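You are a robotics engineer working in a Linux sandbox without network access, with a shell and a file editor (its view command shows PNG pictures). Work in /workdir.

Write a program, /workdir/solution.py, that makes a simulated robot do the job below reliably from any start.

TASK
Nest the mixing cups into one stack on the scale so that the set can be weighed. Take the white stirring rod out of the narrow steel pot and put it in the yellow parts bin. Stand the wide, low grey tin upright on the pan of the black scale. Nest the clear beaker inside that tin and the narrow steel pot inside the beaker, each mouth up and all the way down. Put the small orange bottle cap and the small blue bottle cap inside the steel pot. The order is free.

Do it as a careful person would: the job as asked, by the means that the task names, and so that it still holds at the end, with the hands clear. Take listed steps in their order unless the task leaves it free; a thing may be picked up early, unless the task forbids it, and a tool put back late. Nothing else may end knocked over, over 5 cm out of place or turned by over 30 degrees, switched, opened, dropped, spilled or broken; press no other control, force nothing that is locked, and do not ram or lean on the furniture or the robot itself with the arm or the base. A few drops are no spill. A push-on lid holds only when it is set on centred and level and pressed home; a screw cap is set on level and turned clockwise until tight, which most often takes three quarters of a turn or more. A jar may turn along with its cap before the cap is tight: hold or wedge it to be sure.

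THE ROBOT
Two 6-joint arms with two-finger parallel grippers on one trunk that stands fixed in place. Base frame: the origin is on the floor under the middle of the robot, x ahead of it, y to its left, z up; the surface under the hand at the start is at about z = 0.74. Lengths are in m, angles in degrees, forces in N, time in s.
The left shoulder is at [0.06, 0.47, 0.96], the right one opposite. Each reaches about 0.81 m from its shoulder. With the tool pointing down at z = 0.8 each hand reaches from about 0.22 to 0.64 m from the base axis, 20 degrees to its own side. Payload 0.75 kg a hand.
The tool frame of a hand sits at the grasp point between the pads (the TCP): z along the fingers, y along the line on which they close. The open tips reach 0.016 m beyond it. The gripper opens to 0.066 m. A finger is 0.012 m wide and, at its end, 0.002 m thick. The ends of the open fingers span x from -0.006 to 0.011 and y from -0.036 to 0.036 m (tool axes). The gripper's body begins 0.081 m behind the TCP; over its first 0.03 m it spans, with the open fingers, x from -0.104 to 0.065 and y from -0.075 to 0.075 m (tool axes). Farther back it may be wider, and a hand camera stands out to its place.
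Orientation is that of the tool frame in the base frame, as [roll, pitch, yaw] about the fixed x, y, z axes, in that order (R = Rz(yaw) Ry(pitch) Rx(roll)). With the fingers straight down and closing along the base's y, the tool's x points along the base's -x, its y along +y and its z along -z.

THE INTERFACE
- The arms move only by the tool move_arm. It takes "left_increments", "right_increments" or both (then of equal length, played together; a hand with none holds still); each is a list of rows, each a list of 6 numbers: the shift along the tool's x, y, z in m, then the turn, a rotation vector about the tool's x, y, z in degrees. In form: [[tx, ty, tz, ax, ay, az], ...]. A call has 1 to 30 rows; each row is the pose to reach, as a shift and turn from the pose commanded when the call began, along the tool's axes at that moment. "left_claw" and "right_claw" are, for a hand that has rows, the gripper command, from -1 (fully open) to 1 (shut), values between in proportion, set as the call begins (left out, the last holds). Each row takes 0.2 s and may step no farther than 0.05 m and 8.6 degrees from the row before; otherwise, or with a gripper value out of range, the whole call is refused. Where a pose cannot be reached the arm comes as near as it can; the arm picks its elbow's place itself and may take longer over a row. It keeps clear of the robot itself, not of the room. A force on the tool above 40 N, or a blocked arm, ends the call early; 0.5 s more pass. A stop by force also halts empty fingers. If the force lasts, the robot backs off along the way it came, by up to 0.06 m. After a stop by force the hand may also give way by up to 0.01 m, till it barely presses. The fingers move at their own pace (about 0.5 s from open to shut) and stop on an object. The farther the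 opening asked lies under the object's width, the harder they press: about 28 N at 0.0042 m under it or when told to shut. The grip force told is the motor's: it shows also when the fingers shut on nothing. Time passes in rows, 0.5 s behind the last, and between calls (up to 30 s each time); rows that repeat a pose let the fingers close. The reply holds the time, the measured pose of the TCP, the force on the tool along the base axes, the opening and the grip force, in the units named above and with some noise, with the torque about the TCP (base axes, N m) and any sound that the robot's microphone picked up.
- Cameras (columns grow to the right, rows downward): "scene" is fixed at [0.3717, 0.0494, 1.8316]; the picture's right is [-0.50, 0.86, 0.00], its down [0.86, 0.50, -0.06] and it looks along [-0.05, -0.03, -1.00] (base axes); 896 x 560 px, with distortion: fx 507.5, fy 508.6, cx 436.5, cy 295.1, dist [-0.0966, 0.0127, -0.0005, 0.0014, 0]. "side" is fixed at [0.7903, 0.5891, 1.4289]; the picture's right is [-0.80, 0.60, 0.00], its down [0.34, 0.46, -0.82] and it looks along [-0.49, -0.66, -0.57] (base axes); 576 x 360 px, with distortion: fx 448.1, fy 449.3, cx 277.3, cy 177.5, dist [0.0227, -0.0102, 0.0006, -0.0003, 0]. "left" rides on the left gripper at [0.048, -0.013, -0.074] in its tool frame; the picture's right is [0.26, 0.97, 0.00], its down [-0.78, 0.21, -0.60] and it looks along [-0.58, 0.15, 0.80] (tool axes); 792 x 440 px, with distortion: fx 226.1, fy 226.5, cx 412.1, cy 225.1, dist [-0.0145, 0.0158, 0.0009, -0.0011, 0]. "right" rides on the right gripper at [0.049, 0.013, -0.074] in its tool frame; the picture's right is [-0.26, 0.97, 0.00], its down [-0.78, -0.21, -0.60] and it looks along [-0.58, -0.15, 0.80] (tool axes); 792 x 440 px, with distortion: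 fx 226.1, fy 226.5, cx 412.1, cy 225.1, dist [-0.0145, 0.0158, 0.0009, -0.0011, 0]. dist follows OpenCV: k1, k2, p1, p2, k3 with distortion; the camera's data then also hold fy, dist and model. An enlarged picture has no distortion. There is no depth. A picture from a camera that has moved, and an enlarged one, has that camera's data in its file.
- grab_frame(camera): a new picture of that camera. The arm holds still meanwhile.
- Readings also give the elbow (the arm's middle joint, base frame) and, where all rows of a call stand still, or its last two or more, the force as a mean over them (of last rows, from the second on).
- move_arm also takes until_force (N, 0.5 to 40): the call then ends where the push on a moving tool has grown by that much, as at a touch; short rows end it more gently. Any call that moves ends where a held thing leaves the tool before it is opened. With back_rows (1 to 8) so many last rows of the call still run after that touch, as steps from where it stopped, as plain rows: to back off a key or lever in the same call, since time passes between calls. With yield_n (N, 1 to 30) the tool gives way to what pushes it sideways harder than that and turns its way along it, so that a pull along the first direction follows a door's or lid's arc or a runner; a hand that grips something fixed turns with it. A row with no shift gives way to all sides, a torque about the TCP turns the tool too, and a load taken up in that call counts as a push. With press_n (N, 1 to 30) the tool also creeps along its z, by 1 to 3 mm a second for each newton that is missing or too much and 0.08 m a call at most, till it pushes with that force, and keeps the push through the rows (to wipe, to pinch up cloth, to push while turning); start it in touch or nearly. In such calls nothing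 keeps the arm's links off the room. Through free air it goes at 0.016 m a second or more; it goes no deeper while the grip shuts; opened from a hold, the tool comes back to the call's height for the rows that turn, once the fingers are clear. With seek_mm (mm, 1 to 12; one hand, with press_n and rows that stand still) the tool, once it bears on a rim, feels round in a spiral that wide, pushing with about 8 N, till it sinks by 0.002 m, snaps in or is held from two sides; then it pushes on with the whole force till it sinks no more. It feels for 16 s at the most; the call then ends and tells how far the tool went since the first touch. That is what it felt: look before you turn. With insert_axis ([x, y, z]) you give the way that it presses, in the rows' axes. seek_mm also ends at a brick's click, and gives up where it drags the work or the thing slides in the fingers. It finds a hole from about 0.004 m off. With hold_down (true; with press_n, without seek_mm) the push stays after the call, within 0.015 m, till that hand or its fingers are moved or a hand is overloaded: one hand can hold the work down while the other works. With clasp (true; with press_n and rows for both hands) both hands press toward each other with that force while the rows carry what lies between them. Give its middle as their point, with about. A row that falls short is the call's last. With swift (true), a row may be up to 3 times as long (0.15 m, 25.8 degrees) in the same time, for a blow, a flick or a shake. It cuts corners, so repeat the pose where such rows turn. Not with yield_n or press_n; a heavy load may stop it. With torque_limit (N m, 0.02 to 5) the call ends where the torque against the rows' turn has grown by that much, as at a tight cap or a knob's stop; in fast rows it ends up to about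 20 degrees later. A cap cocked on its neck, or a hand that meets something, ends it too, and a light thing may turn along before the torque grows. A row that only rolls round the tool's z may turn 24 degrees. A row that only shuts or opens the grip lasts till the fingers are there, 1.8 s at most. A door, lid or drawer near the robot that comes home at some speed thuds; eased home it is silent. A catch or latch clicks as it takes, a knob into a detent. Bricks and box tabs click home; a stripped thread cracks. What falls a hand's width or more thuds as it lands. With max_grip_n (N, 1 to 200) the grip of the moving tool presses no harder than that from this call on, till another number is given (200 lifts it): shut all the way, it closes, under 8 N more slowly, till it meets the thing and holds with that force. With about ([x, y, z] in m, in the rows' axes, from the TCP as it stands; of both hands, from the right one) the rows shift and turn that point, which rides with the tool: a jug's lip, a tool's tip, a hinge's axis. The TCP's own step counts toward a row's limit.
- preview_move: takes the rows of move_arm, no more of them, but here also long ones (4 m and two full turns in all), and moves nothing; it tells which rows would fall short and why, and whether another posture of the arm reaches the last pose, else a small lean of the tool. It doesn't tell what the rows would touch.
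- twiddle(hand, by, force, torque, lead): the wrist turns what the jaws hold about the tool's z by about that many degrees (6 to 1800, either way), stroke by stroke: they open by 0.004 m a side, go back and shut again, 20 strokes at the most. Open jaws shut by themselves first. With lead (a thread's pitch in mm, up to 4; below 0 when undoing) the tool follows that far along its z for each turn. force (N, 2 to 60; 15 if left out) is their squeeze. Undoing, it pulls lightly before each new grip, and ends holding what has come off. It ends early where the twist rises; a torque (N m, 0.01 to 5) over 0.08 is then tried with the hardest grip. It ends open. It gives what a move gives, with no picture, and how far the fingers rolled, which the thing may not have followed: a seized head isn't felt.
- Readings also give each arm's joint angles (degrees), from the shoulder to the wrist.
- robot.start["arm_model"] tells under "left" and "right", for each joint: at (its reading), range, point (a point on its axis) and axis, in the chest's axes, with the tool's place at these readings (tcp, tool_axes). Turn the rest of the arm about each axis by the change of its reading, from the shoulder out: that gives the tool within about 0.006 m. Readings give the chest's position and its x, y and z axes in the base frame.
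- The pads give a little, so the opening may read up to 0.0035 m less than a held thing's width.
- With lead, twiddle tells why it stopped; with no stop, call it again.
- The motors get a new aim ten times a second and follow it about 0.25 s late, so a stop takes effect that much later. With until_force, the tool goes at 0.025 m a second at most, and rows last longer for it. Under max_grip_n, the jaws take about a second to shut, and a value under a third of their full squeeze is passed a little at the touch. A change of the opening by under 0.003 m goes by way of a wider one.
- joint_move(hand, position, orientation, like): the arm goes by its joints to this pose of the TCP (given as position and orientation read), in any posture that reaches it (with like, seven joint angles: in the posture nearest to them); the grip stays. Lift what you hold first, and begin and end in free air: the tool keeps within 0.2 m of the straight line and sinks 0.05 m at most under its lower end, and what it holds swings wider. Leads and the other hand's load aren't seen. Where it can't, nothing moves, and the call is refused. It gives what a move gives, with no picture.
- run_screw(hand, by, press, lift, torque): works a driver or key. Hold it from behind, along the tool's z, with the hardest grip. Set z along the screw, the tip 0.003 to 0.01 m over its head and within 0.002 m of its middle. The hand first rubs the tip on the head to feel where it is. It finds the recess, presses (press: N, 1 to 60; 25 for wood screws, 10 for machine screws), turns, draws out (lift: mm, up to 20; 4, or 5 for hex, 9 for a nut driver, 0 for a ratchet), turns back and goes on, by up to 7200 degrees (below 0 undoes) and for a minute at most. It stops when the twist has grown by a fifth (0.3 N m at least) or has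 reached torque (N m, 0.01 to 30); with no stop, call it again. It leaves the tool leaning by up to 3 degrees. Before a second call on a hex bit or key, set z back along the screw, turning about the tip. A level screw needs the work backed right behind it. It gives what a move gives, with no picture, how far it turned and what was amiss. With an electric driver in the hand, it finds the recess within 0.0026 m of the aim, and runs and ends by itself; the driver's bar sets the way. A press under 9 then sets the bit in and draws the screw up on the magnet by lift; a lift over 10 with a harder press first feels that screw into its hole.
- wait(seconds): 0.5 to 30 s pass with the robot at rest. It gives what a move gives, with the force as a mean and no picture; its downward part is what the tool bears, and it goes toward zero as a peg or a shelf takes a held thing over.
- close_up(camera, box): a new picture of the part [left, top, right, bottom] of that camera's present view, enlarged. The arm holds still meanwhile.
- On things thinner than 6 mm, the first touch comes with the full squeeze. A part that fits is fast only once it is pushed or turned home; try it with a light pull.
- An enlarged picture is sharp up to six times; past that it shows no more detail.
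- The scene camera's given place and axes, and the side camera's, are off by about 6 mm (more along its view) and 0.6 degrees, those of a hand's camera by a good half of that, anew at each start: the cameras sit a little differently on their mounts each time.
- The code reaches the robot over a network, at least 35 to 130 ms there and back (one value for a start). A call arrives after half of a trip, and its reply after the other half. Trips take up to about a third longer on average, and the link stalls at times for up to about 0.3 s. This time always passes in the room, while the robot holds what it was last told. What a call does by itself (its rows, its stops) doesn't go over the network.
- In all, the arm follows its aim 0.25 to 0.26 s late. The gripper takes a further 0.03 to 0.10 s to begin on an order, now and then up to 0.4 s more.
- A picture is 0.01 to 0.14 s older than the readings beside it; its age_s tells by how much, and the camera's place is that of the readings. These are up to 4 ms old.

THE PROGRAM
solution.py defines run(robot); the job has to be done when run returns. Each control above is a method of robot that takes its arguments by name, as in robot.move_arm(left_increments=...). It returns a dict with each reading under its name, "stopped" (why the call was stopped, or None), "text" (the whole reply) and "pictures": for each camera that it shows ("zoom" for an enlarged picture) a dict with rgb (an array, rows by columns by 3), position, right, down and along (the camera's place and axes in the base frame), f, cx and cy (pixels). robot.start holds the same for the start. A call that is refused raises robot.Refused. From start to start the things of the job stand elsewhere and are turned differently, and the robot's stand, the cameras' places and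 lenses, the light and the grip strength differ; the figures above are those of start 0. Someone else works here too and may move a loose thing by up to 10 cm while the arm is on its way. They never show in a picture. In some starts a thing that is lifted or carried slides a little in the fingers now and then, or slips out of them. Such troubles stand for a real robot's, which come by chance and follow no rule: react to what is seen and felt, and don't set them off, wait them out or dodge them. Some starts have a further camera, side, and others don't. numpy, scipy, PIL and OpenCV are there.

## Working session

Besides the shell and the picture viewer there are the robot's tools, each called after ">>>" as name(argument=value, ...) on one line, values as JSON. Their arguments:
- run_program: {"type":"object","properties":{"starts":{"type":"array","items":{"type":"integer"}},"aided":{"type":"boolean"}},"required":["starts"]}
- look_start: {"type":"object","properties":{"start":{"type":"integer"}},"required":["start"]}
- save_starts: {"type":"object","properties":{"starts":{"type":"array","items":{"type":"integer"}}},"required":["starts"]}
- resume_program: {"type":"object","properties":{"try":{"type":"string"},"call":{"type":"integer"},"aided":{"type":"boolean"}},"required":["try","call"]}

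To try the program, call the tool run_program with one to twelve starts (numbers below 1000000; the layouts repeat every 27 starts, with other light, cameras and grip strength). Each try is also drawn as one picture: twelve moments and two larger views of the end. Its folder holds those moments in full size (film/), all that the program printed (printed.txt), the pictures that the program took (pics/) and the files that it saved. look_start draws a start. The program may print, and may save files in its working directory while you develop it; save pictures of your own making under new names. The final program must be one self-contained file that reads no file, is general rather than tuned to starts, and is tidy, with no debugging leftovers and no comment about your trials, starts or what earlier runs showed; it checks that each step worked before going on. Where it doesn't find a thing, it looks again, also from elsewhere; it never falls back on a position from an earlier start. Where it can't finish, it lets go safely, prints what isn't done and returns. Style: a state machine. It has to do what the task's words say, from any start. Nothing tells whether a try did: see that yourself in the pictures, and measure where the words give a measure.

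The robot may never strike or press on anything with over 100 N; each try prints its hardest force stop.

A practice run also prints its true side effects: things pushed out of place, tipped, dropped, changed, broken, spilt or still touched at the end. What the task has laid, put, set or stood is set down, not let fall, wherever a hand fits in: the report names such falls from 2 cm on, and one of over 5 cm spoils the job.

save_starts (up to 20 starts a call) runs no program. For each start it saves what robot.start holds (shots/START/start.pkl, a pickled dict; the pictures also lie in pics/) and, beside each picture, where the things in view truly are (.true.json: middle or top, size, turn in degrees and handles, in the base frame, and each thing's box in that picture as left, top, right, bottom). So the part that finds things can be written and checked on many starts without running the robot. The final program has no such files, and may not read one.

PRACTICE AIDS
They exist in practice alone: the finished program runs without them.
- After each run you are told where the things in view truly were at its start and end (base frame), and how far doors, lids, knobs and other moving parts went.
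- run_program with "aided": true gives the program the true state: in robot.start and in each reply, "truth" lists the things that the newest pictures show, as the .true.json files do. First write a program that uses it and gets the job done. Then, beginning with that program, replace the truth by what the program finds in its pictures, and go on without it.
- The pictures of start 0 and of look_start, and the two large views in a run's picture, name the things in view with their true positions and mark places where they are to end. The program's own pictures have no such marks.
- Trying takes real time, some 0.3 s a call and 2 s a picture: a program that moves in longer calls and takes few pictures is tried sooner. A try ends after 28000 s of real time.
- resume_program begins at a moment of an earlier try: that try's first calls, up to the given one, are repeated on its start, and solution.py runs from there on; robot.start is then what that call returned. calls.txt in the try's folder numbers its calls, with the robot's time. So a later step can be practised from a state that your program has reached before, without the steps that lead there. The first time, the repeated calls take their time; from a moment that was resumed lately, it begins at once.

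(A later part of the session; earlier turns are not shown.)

```bash
cd /workdir && cat job.py; cat dev.py; cat ed1.py
```

```text
from plan import *

State = Enum("State", "SURVEY PLAN APPROACH GRASP CARRY ALIGN LOWER RELEASE PRESS RECOVER FINISH")
PARKS = ((0.27, 0.39, 1.08), (0.2, 0.6, 1.12))
LOOKOUT = (0.3, 0.2, 1.06)
SPREAD = 0.044  # the opening at which both fingers bear on the inside of the pot's rim
HOME = HEIGHT["pot"] - FLOOR_DEPTH["beaker"]  # the pot's rim over the beaker's when it is all the way down


class Setback(Exception):
    """A step did not work."""


class Job:
    """The state machine. Each state does its step, checks it and names the next state."""

    def __init__(self, robot):
        self.link = Link(robot)
        self.hands = [Hand(self.link, "left"), Hand(self.link, "right")]
        self.bench = Bench()
        self.planner = Planner(self.bench, self.hands)
        self.biases = {hand: [] for hand in self.hands}
        self.transfer = self.hand = self.load = None
        self.trail, self.setbacks, self.searches = [], 0, Counter()

    def run(self):
        for hand in self.hands:
            self.park(hand)
            hand.calibrate()
        state = State.SURVEY
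        while state is not State.FINISH:
            try:
                state = getattr(self, state.name.lower())()
            except (Setback, Blocked, self.link.robot.Refused) as trouble:
                print(f"{state.name.lower()}: {trouble}")
                self.setbacks += 1
                state = State.RECOVER if self.setbacks < 30 else State.FINISH
        self.finish()

    # Looking

    def fixed_camera(self, name):
        def look(points=None):
            view = self.link.picture(name, None if points is None else self.link.lens[name].project(points))
            for hand in self.hands:
                for hull in hand.hulls():
                    view.hide(hull)
            return view
        return look

    def other_cameras(self):
        """Further views of the bench: with the arms elsewhere, from the side, and from each hand."""
        for hand in self.hands:
            self.park(hand, PARKS[1])
        yield self.fixed_camera("scene")
        if "side" in self.link.lens:
            yield self.fixed_camera("side")
        for hand in self.hands:
            self.park(hand)
            self.park(hand, LOOKOUT)
            yield hand.look
            self.park(hand)

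    def held_pose(self):
        return Pose(self.hand.tip + self.hand.axes @ self.load.centre, self.hand.axes @ self.load.axes)

    def hold(self, pose):
        self.load = Pose(self.hand.axes.T @ (pose.centre - self.hand.tip), self.hand.axes.T @ pose.axes)

    def sight(self, name, shift, lean=0.0, shape=None, needed=True):
        """Find a standing thing with the working hand's camera and set the hand right by it."""
        known, shape = self.bench.at[name], shape or SHAPES[name]
        view = self.hand.look(self.bench.around(shape, known, min(shift, 0.02) + 0.004))
        if self.load:
            view.hide(self.held_pose().points(SHAPES[self.transfer.name].corners), 8)
        found = locate(view, shape, known, [shift, shift, 0.7 * shift if needed else 0.002], lean)
        if found.support > 0.5 and found.seen > 0.15:
            self.hand.anchor(view, found, known)
        elif needed or found.seen > 0.4:
            raise Setback(f"the {name} is not where it was seen")
        return view

    def sight_beaker(self):
        """Set the hand right by the tin, and find the beaker's place in it."""
        view = self.sight("tin", 0.018, 6)
        found = locate(view, SHAPES["beaker"], self.bench.at["beaker"], [0.008, 0.008, 0.003])
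        if found.support < 0.45:
            raise Setback("the beaker is not where it was seen")
        self.bench.at["beaker"] = Pose(found.centre)
        return view

    def gauge_pot(self, tilt):
        """Go and see how far the pot's rim stands over the beaker's."""
        self.hand.move(*self.transfer.look_pose(tilt))
        view, rim = self.sight_beaker(), self.bench.at["beaker"].centre
        found = best_of(locate(view, SHAPES["pot"], Pose(rim + up * UP), [0.0015, 0.0015, 0.01]) for up in (-0.005, 0.015))
        if found.support < 0.45:
            raise Setback("the pot is not to be made out in the beaker")
        return found.centre[2] - rim[2]

    def check_grip(self):
        low, high = self.transfer.grip.widths
        if not low < self.hand.opening < high:
            raise Setback(f"the {self.transfer.name} is not held as it should be")

    def measure_load(self):
        """See how the vessel hangs in the fingers now."""
        self.check_grip()
        name, guess = self.transfer.name, self.held_pose()
        if name in VESSELS:
            view = self.hand.look(self.bench.around(SHAPES[name], guess, 0.015))
            found = locate(view, SHAPES[name], guess, [0.005] * 3, 7)
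            if found.support < 0.7:
                found = best_of([found, locate(view, SHAPES[name], guess, [0.012] * 3, 18)])
            if found.support < 0.45:
                raise Setback(f"the {name} is not to be made out in the fingers")
            self.hold(found)

    # Moving

    def park(self, hand, place=PARKS[0]):
        """Rise clear of the things and go where the cameras see the bench."""
        place = np.array(place) * [1, 1 if hand.name == "left" else -1, 1] + hand.bias
        hand.travel([(ceiling(hand, *hand.goal), hand.goal[1]), (place, hand.posture(place, 0))], 0.04)

    def upright_at(self, top):
        """The tool's pose that holds the load upright with its top at a place."""
        tip = top
        for _ in range(3):
            axes = self.transfer.attitude(tip)
            axes = swing(axes @ self.hand.skew @ self.load.axis, UP) @ axes
            tip = top - axes @ self.hand.skew @ self.load.centre
        return tip, axes

    def route(self, goal):
        """Stops that carry the load to a pose as low as it clears the other things."""
        hand, name = self.hand, self.transfer.name
        corners = SHAPES[name].corners
        hull = np.vstack([corners, corners + 0.5 * (corners.mean(0) - corners) * UP])
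        rigid = np.vstack([gripper_points(hand.opening), self.load.points(hull)])
        ignored = [name] + [other for other in self.bench.at if self.bench.is_in(other, name)]
        start, parts = hand.goal, np.linspace(0, 1, 24)
        for level in start[0][2] + np.arange(0, 0.16, 0.005):
            ends = [np.r_[tip[:2], level] for tip, _ in (start, goal)]
            way = [ends[0] + part * (ends[1] - ends[0]) for part in parts]
            if all(self.bench.clearance(tip + rigid @ self.transfer.attitude(tip).T, ignored) > 0.013 for tip in way):
                break
        return [(ends[0], start[1]), (ends[1], goal[1]), goal]

    def carry_through(self, stops):
        self.trail += [(tip - self.hand.bias, axes) for tip, axes in stops]
        self.hand.travel(stops, 0.025)
        self.check_grip()

    def touch_down(self, gap):
        """Sink until the load bears on what lies about `gap` under it."""
        for depth in (gap + 0.005, 0.005, 0.005, 0.005):
            if self.hand.sink(depth) > 0.003:
                return
        raise Setback(f"nothing bears the {self.transfer.name}")

    def let_go(self):
        self.hand.grip(self.transfer.grip.release)
        self.load = None
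        self.hand.move(self.hand.tip + 0.04 * UP, pace=0.012)

    # States

    def survey(self):
        self.bench.survey(self.fixed_camera("scene"), afresh=True)
        self.searches.update(self.bench.missing())
        if any(self.searches[name] < 4 for name in self.bench.missing()):
            for camera in self.other_cameras():
                self.bench.survey(camera, afresh=False)
                if not self.bench.missing():
                    break
            for hand in self.hands:
                self.park(hand)
        return State.PLAN

    def plan(self):
        for hand in self.hands:
            seen = self.biases[hand] or sum(self.biases.values(), [])
            hand.rebase(np.median(seen, 0) if seen else np.zeros(3))
        self.transfer = self.planner.next() if self.setbacks < 24 else None
        if not self.transfer:
            return State.FINISH
        self.hand = self.transfer.hand
        return State.PRESS if isinstance(self.transfer, Push) else State.APPROACH

    def approach(self):
        hand, transfer = self.hand, self.transfer
        hand.grip(transfer.grip.opening)
        tip, axes = transfer.look_pose()
        hand.travel([(ceiling(hand, tip, axes), axes), (tip, axes)], 0.04)
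        mark = "pot" if transfer.name == "rod" and transfer.leans else transfer.name
        self.sight(mark, 0.025 if self.biases[hand] else 0.035, 7 if mark in VESSELS else 0)
        self.biases[hand].append(hand.bias)
        hand.move(*transfer.near_pose(), within=0.002)
        if mark == transfer.name:
            self.sight(mark, 0.008, 3 if mark in VESSELS else 0)
        return State.GRASP

    def grasp(self):
        hand, transfer = self.hand, self.transfer
        hand.move(*transfer.pick_pose(), pace=0.01, within=0.0015)
        self.hold(transfer.source)
        self.trail = [(hand.goal[0] - hand.bias, hand.goal[1])]
        hand.grip(0)
        self.check_grip()
        if transfer.name == "rod":
            self.carry_through([transfer.lifted_pose()])
        else:
            self.carry_through([(hand.goal[0] + 0.016 * UP, hand.goal[1])])
            self.measure_load()
            if angle_between(self.held_pose().axis, UP) > 12:
                raise Setback(f"the {transfer.name} hangs askew")
        return State.CARRY

    def carry(self):
        hand, transfer = self.hand, self.transfer
        if transfer.name == "rod":
            over = transfer.lay_pose(0.155)
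            self.carry_through([(np.r_[hand.goal[0][:2], max(hand.goal[0][2], over[0][2] + 0.04)], hand.goal[1]),
                                (over[0] + 0.04 * UP, over[1]), over])
        else:
            self.carry_through(self.route(transfer.pose(transfer.beside())))
        return State.ALIGN

    def align(self):
        bench, hand, transfer = self.bench, self.hand, self.transfer
        if transfer.host in ("scale", "bin"):
            if bench.has_moved(self.fixed_camera("scene")(), transfer.host):
                raise Setback(f"the {transfer.host} is not where it was seen")
        self.measure_load()
        if transfer.host in VESSELS:
            self.sight_host()
        return State.LOWER

    def sight_host(self):
        """Measure the host from beside it, then follow it while the load moves over its mouth."""
        bench, hand, transfer = self.bench, self.hand, self.transfer
        mark, shape = transfer.host, None
        if bench.is_in(transfer.host, "tin"):
            self.sight_beaker()
            transfer.target = self.planner.target(transfer.name)
            mark, shape = "tin", Pair(SHAPES["tin"], SHAPES["beaker"], bench.at["beaker"].centre - bench.at["tin"].centre)
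        else:
            self.sight(mark, 0.018, 6)
        for station, shift in zip(transfer.stations(), (0.008, 0.004)):
            self.carry_through([self.upright_at(station)])
            self.measure_load()
            self.sight(mark, shift, 0, shape, needed=False)

    def lower(self):
        hand, transfer = self.hand, self.transfer
        if transfer.name == "rod":
            hand.move(*transfer.lay_pose(0.008), pace=0.02)
            hand.sink(0.008)
        elif transfer.host in VESSELS:
            self.enter_mouth()
            depth = self.held_pose().centre[2] - transfer.target[2]
            if transfer.name in CAPS:
                hand.sink(depth)
            elif hand.sink(depth - 0.008) > 0.006:
                raise Setback(f"the {transfer.name} sticks in the {transfer.host}")
            else:
                self.touch_down(0.008)
        else:
            hand.move(*self.upright_at(transfer.hover()), pace=0.015, within=0.003)
            self.touch_down(HOVER)
        self.check_grip()
        return State.RELEASE

    def enter_mouth(self):
        """Bring the load's foot into the host's mouth; where it meets the rim, lift it and try a little aside."""
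        hand, transfer = self.hand, self.transfer
        out, across = about_up(hand.heading(transfer.target)).T[:2] * 0.003
        for aside in (0 * out, out, -out, across, -across, 2 * out, -2 * out, out + across, out - across, across - out, -out - across):
            tip, axes = self.upright_at(transfer.hover() + aside)
            hand.move(tip, axes, pace=0.01, within=0.001)
            if hand.sink(HOVER + 0.01) < 0.005:
                return
            hand.move(tip + 0.004 * UP, axes, pace=0.01)
            self.measure_load()
        raise Setback(f"the {transfer.name} does not go into the {transfer.host}")

    def release(self):
        bench, hand, transfer = self.bench, self.hand, self.transfer
        self.let_go()
        if transfer.name != "rod":
            bench.at[transfer.name] = Pose(transfer.target)
        if transfer.name in CAPS and transfer.host:
            view = hand.look()
            bench.peer_into_pot(view, bench_white(view), transfer.name)
        elif transfer.name in VESSELS:
            self.sight(transfer.name, 0.008, 3)
        self.park(hand)
        self.transfer = None
        return State.SURVEY

    def press(self):
        """The pot is a close fit in the beaker and slides home only under a light, steady push."""
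        hand, push = self.hand, self.transfer
        hand.grip(SPREAD)
        tip, axes = push.look_pose(push.tilt)
        hand.travel([(ceiling(hand, tip, axes), axes), (tip, axes)], 0.04)
        proud = self.gauge_pot(push.tilt)
        if proud > -0.002:
            self.press_in_middle(proud)
        hand.grip(0)
        lift = 0.0
        for _ in range(5):
            if self.gauge_pot(push.corner_tilt) > 0.001:
                raise Setback("the pot still stands over the beaker")
            miss = self.press_in_corner(lift)
            if abs(miss) < 0.005:
                break
            lift -= math.copysign(0.002, miss)
        else:
            raise Setback("the fingers do not bear on the pot")
        if self.gauge_pot(push.corner_tilt) > HOME + 0.004:
            raise Setback("the pot is not all the way down")
        self.bench.seated, self.transfer = True, None
        self.park(hand)
        return State.SURVEY

    def press_in_middle(self, proud):
        """Spread fingers bear inside the pot's rim until their flanks meet the beaker's."""
        hand, push = self.hand, self.transfer
        hand.move(*push.pose(0.002, proud + 0.005, push.tilt), pace=0.015, within=0.0015)
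        hand.bear_down(0.026, self.bench.at["beaker"].centre[2] - 0.024)
        hand.grip(0.03)
        hand.move(hand.tip + 0.03 * UP, pace=0.015)

    def press_in_corner(self, lift):
        """Shut fingers bear on the pot's rim against the beaker's wall. Tells how far over home they stopped."""
        hand, push = self.hand, self.transfer
        home = self.bench.at["beaker"].centre[2] + HOME
        hand.move(*push.pose(0.016, 0.008, push.corner_tilt), pace=0.015)
        hand.move(*push.pose(0.018, lift - 0.0045, push.corner_tilt), pace=0.01, within=0.001)
        hand.move(*push.pose(0.0285, lift - 0.0045, push.corner_tilt), pace=0.004)
        miss = hand.bear_down(0.022, home - 0.007) - home
        hand.move(*push.pose(0.016, 0.015, push.corner_tilt), pace=0.01)
        return miss

    def recover(self):
        """Put down what is still held and get out of the way."""
        if self.transfer:
            self.planner.failures[self.transfer.key] += 1
        if self.load:
            self.put_back()
            self.let_go()
        self.transfer = None
        for hand in self.hands:
            self.park(hand)
        return State.SURVEY

    def put_back(self):
        """Take the load back the way it came and down until it is borne; each failed call leaves less to try."""
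        hand, trail = self.hand, self.trail
        self.trail = None if not trail else []
        if trail is None or hand.opening < self.transfer.grip.widths[0]:
            return
        if trail:
            stops = [(tip + hand.bias, axes) for tip, axes in reversed(trail)]
            hand.travel([(np.r_[hand.tip[:2], max(hand.tip[2], stops[0][0][2])], hand.goal[1])] + stops[:-1]
                        + [(stops[-1][0] + 0.01 * UP, stops[-1][1])], 0.02)
        for _ in range(2 if trail else 30):
            if hand.sink(0.007) > 0.003:
                break

    def finish(self):
        undone = [f"the {name} is not in or on the {host}" for name, host in HOST.items() if not self.bench.is_done(name)]
        print("Not done: " + "; ".join(undone) + "." if undone else "Done: the cups are nested on the scale.")


def run(robot):
    Job(robot).run()
# ---- development hooks (not part of the final program)
import pickle, time, traceback, sys as _sys
np.set_printoptions(suppress=True, precision=1, linewidth=220)
_log = open('log.txt', 'w'); _D = dict(n=0, job=None, truth={}, pic=0, calls=0)
def note(*a): print(*a, file=_log, flush=True)
_names = {id(v): k for k, v in SHAPES.items()}
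_call0 = Link.call
def _call(self, name, **a):
    r = _call0(self, name, **a); _D['calls'] += 1
    if r.get('pictures'): _D['pic'] = _D['calls']
    for t in r.get('truth') or []:
        _D['truth'][t['name'] + ('' if t['name'] != 'lid' else str([x for x in r['truth'] if x['name'] == 'lid'].index(t)))] = dict(t, call=_D['calls'])
    if name == 'preview_move' and 'body' in r['text']: note('  pv #%d' % _D['calls'], r['text'][:150])
    if name == 'move_arm':
        t = r['text']
        if r['stopped'] or 'short' in t or 'sound' in t or 'heard' in t:
            note('  !! #%d' % _D['calls'], r['stopped'], '|', ' '.join(x for x in t.split('\n') if not x.startswith(('left_', 'right_', 'chest', 't:')))[:300])
    return r
Link.call = _call
_locate0 = locate
def locate(view, shape, prior, shift, lean=0.0, yaw=0.0):
    f = _locate0(view, shape, prior, shift, lean, yaw); _D['n'] += 1
    who = _sys._getframe(1).f_code.co_name; nm = _names.get(id(shape), type(shape).__name__)
    note('   L%03d #%d %s %s off %s lean %s sup %.2f seen %.2f' % (_D['n'], _D['pic'], who, nm, (f.centre - prior.centre) * 1000, np.degrees((f.axis - prior.axis)[:2]), f.support, f.seen))
    im = (255 * (view.rgb / 255.) ** .75).astype(np.uint8)
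    cv2.drawContours(im, cv2.findContours(view.hidden, cv2.RETR_LIST, cv2.CHAIN_APPROX_NONE)[0], -1, (0, 120, 255), 1)
    u = outline(view, shape, f)[1]
    for q in u[view.shows(u)]: cv2.circle(im, tuple((q * 16).round().astype(int)), 20, (255, 0, 0), -1, cv2.LINE_AA, 4)
    cv2.imwrite('L%03d.jpg' % _D['n'], im[..., ::-1])
    d = {k: x for k, x in view.__dict__.items() if k not in ('_cache', 'rgb', 'hidden')}
    pickle.dump(dict(view=d, rgb=cv2.imencode('.png', view.rgb)[1], hidden=cv2.imencode('.png', view.hidden)[1], name=nm, who=who, offset=getattr(shape, 'offset', None),
                     prior=(prior.centre, prior.axes), found=(f.centre, f.axes), args=(shift, lean, yaw)), open('L%03d.pkl' % _D['n'], 'wb'))
    return f
_TR = {'tin': 'scrap tin', 'beaker': 'lab beaker', 'pot': 'stirrer pot', 'rod': 'stirring rod', 'scale': 'bench scale pan', 'bin': 'repair kit bin'}
def _true(n):
    t = _D['truth'].get(_TR.get(n))
    if not t: return None
    c = np.array(t.get('centre') or t['top'], float)
    if n == 'beaker': a = math.radians(t['yaw']); c[:2] += .002 * np.array([math.cos(a), math.sin(a)])
    return c, t.get('tilt'), t.get('foot_top_z')
_sink0 = Hand.sink
def _sink(self, depth):
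    j = _D['job']; t = j.transfer; s = ''
    if t and j.load and _D['truth'] and t.host and _true(t.name) and _true(t.host):
        _call(j.link, 'grab_frame', camera=self.name)
        p = j.held_pose(); a, b = _true(t.name), _true(t.host)
        s = 'EST mid %s TRUE mid %s tilt %s z %s' % ((p.centre - p.axis * HEIGHT[t.name] / 2 - j.bench.at[t.host].centre)[:2] * 1000, (a[0] - b[0])[:2] * 1000, a[1], a[2]) + ' EST foot z %.4f' % (p.centre[2] - HEIGHT[t.name])
    before = self.tip; lag = _sink0(self, depth)
    note('   sink #%d %.1f lag %.1f side %s F %s w %.4f' % (_D['calls'], depth * 1000, lag * 1000, (self.tip - before)[:2] * 1000, self.value('ft_force'), self.opening), s)
    return lag
Hand.sink = _sink
_bd0 = Hand.bear_down
def _bd(self, lead, lowest):
    j = _D['job']; rim = j.bench.at['beaker'].centre; z = []; n0 = Hand.nudge; a = self.tip
    def nud(s, shift): z.append('%.1f' % ((s.tip[2] - rim[2]) * 1000)); _D['side'] = (s.tip - a)[:2] * 1000; _D['F'] = s.value('ft_force'); return n0(s, shift)
    Hand.nudge = nud
    try: r = _bd0(self, lead, lowest)
    finally: Hand.nudge = n0; note('   bear #%d from %s z' % (_D['calls'], (a - rim) * 1000), ' '.join(z), 'side', _D['side'], 'F', _D['F'])
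    return r
Hand.bear_down = _bd
_gp0 = Job.gauge_pot
def _gp(self, tilt):
    r = _gp0(self, tilt); a, b = _true('pot'), _true('beaker')
    note('   gauge %.1f' % (r * 1000), 'TRUE %.0f' % ((a[0][2] + .04 - b[0][2] - .048) * 1000) if a and b else '')
    return r
Job.gauge_pot = _gp
_cp0 = coloured_part
def coloured_part(view, name, white, pose, radius):
    r = _cp0(view, name, white, pose, radius)
    if radius > 0.02:
        note('   peer #%d %s %.2f' % (_D['pic'], name, r))
    return r
def run(robot):
    if 'arm_model' in robot.start:
        pickle.dump(robot.start, open('start.pkl', 'wb')); return Job(robot).run()
    folder, *extra = open('/workdir/resume.txt').read().split('\n')
    st = dict(pickle.load(open('/workdir/runs/%s/start.pkl' % folder, 'rb')))
    class R:
        start = st
        def __getattr__(s, n): return getattr(robot, n)
    job = Job(R()); job.link.reading = robot.wait(seconds=0.5)
    for h in job.hands: h.aim = h.joints() + h.softness(h.joints())[0]; h.goal = h.tip, h.read_axes
    exec('\n'.join(extra), dict(globals(), job=job)); job.run()
def _wrap(name):
    f = getattr(Job, name)
    def g(self):
        _D['job'] = self; h = self.hand
        note('%s #%d t=%.0f' % (name.upper(), _D['calls'], self.link.reading['t']), *(('w %.4f' % h.opening, 'tip', h.tip * 1000, 'bias', h.bias * 1000, 'skew', np.degrees(rotvec_of(h.skew))) if self.transfer else ()))
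        try: r = f(self)
        except Exception as e:
            note('  XX', type(e).__name__, e)
            if not isinstance(e, (Setback, Blocked)): note(traceback.format_exc())
            raise
        if name == 'survey': note('  AT', ' '.join('%s %s' % (k, np.round(p.centre * 1000)) for k, p in self.bench.at.items()), 'missing', self.bench.missing())
        if name == 'plan' and self.transfer:
            t = self.transfer; note('  ==>', t.key, 'host', getattr(t, 'host', None), 'tilt %.0f cost %.1f' % (t.tilt, t.cost()), getattr(t, 'target', 0) * 1000)
        if name in ('grasp', 'align'): note('  load', self.load.centre * 1000, 'lean', np.degrees(self.held_pose().axis[:2]), 'w', h.opening)
        return r
    setattr(Job, name, g)
for _s in State:
    if _s is not State.FINISH: _wrap(_s.name.lower())
def edit(f,pairs):
    s=open(f).read()
    for a,b in pairs:
        assert s.count(a)==1,(f,s.count(a),a); s=s.replace(a,b)
    open(f,'w').write(s)
def between(f,a,b,new):
    s=open(f).read(); i=s.index(a); j=s.index(b,i) if b else len(s); open(f,'w').write(s[:i]+new+s[j:])
```

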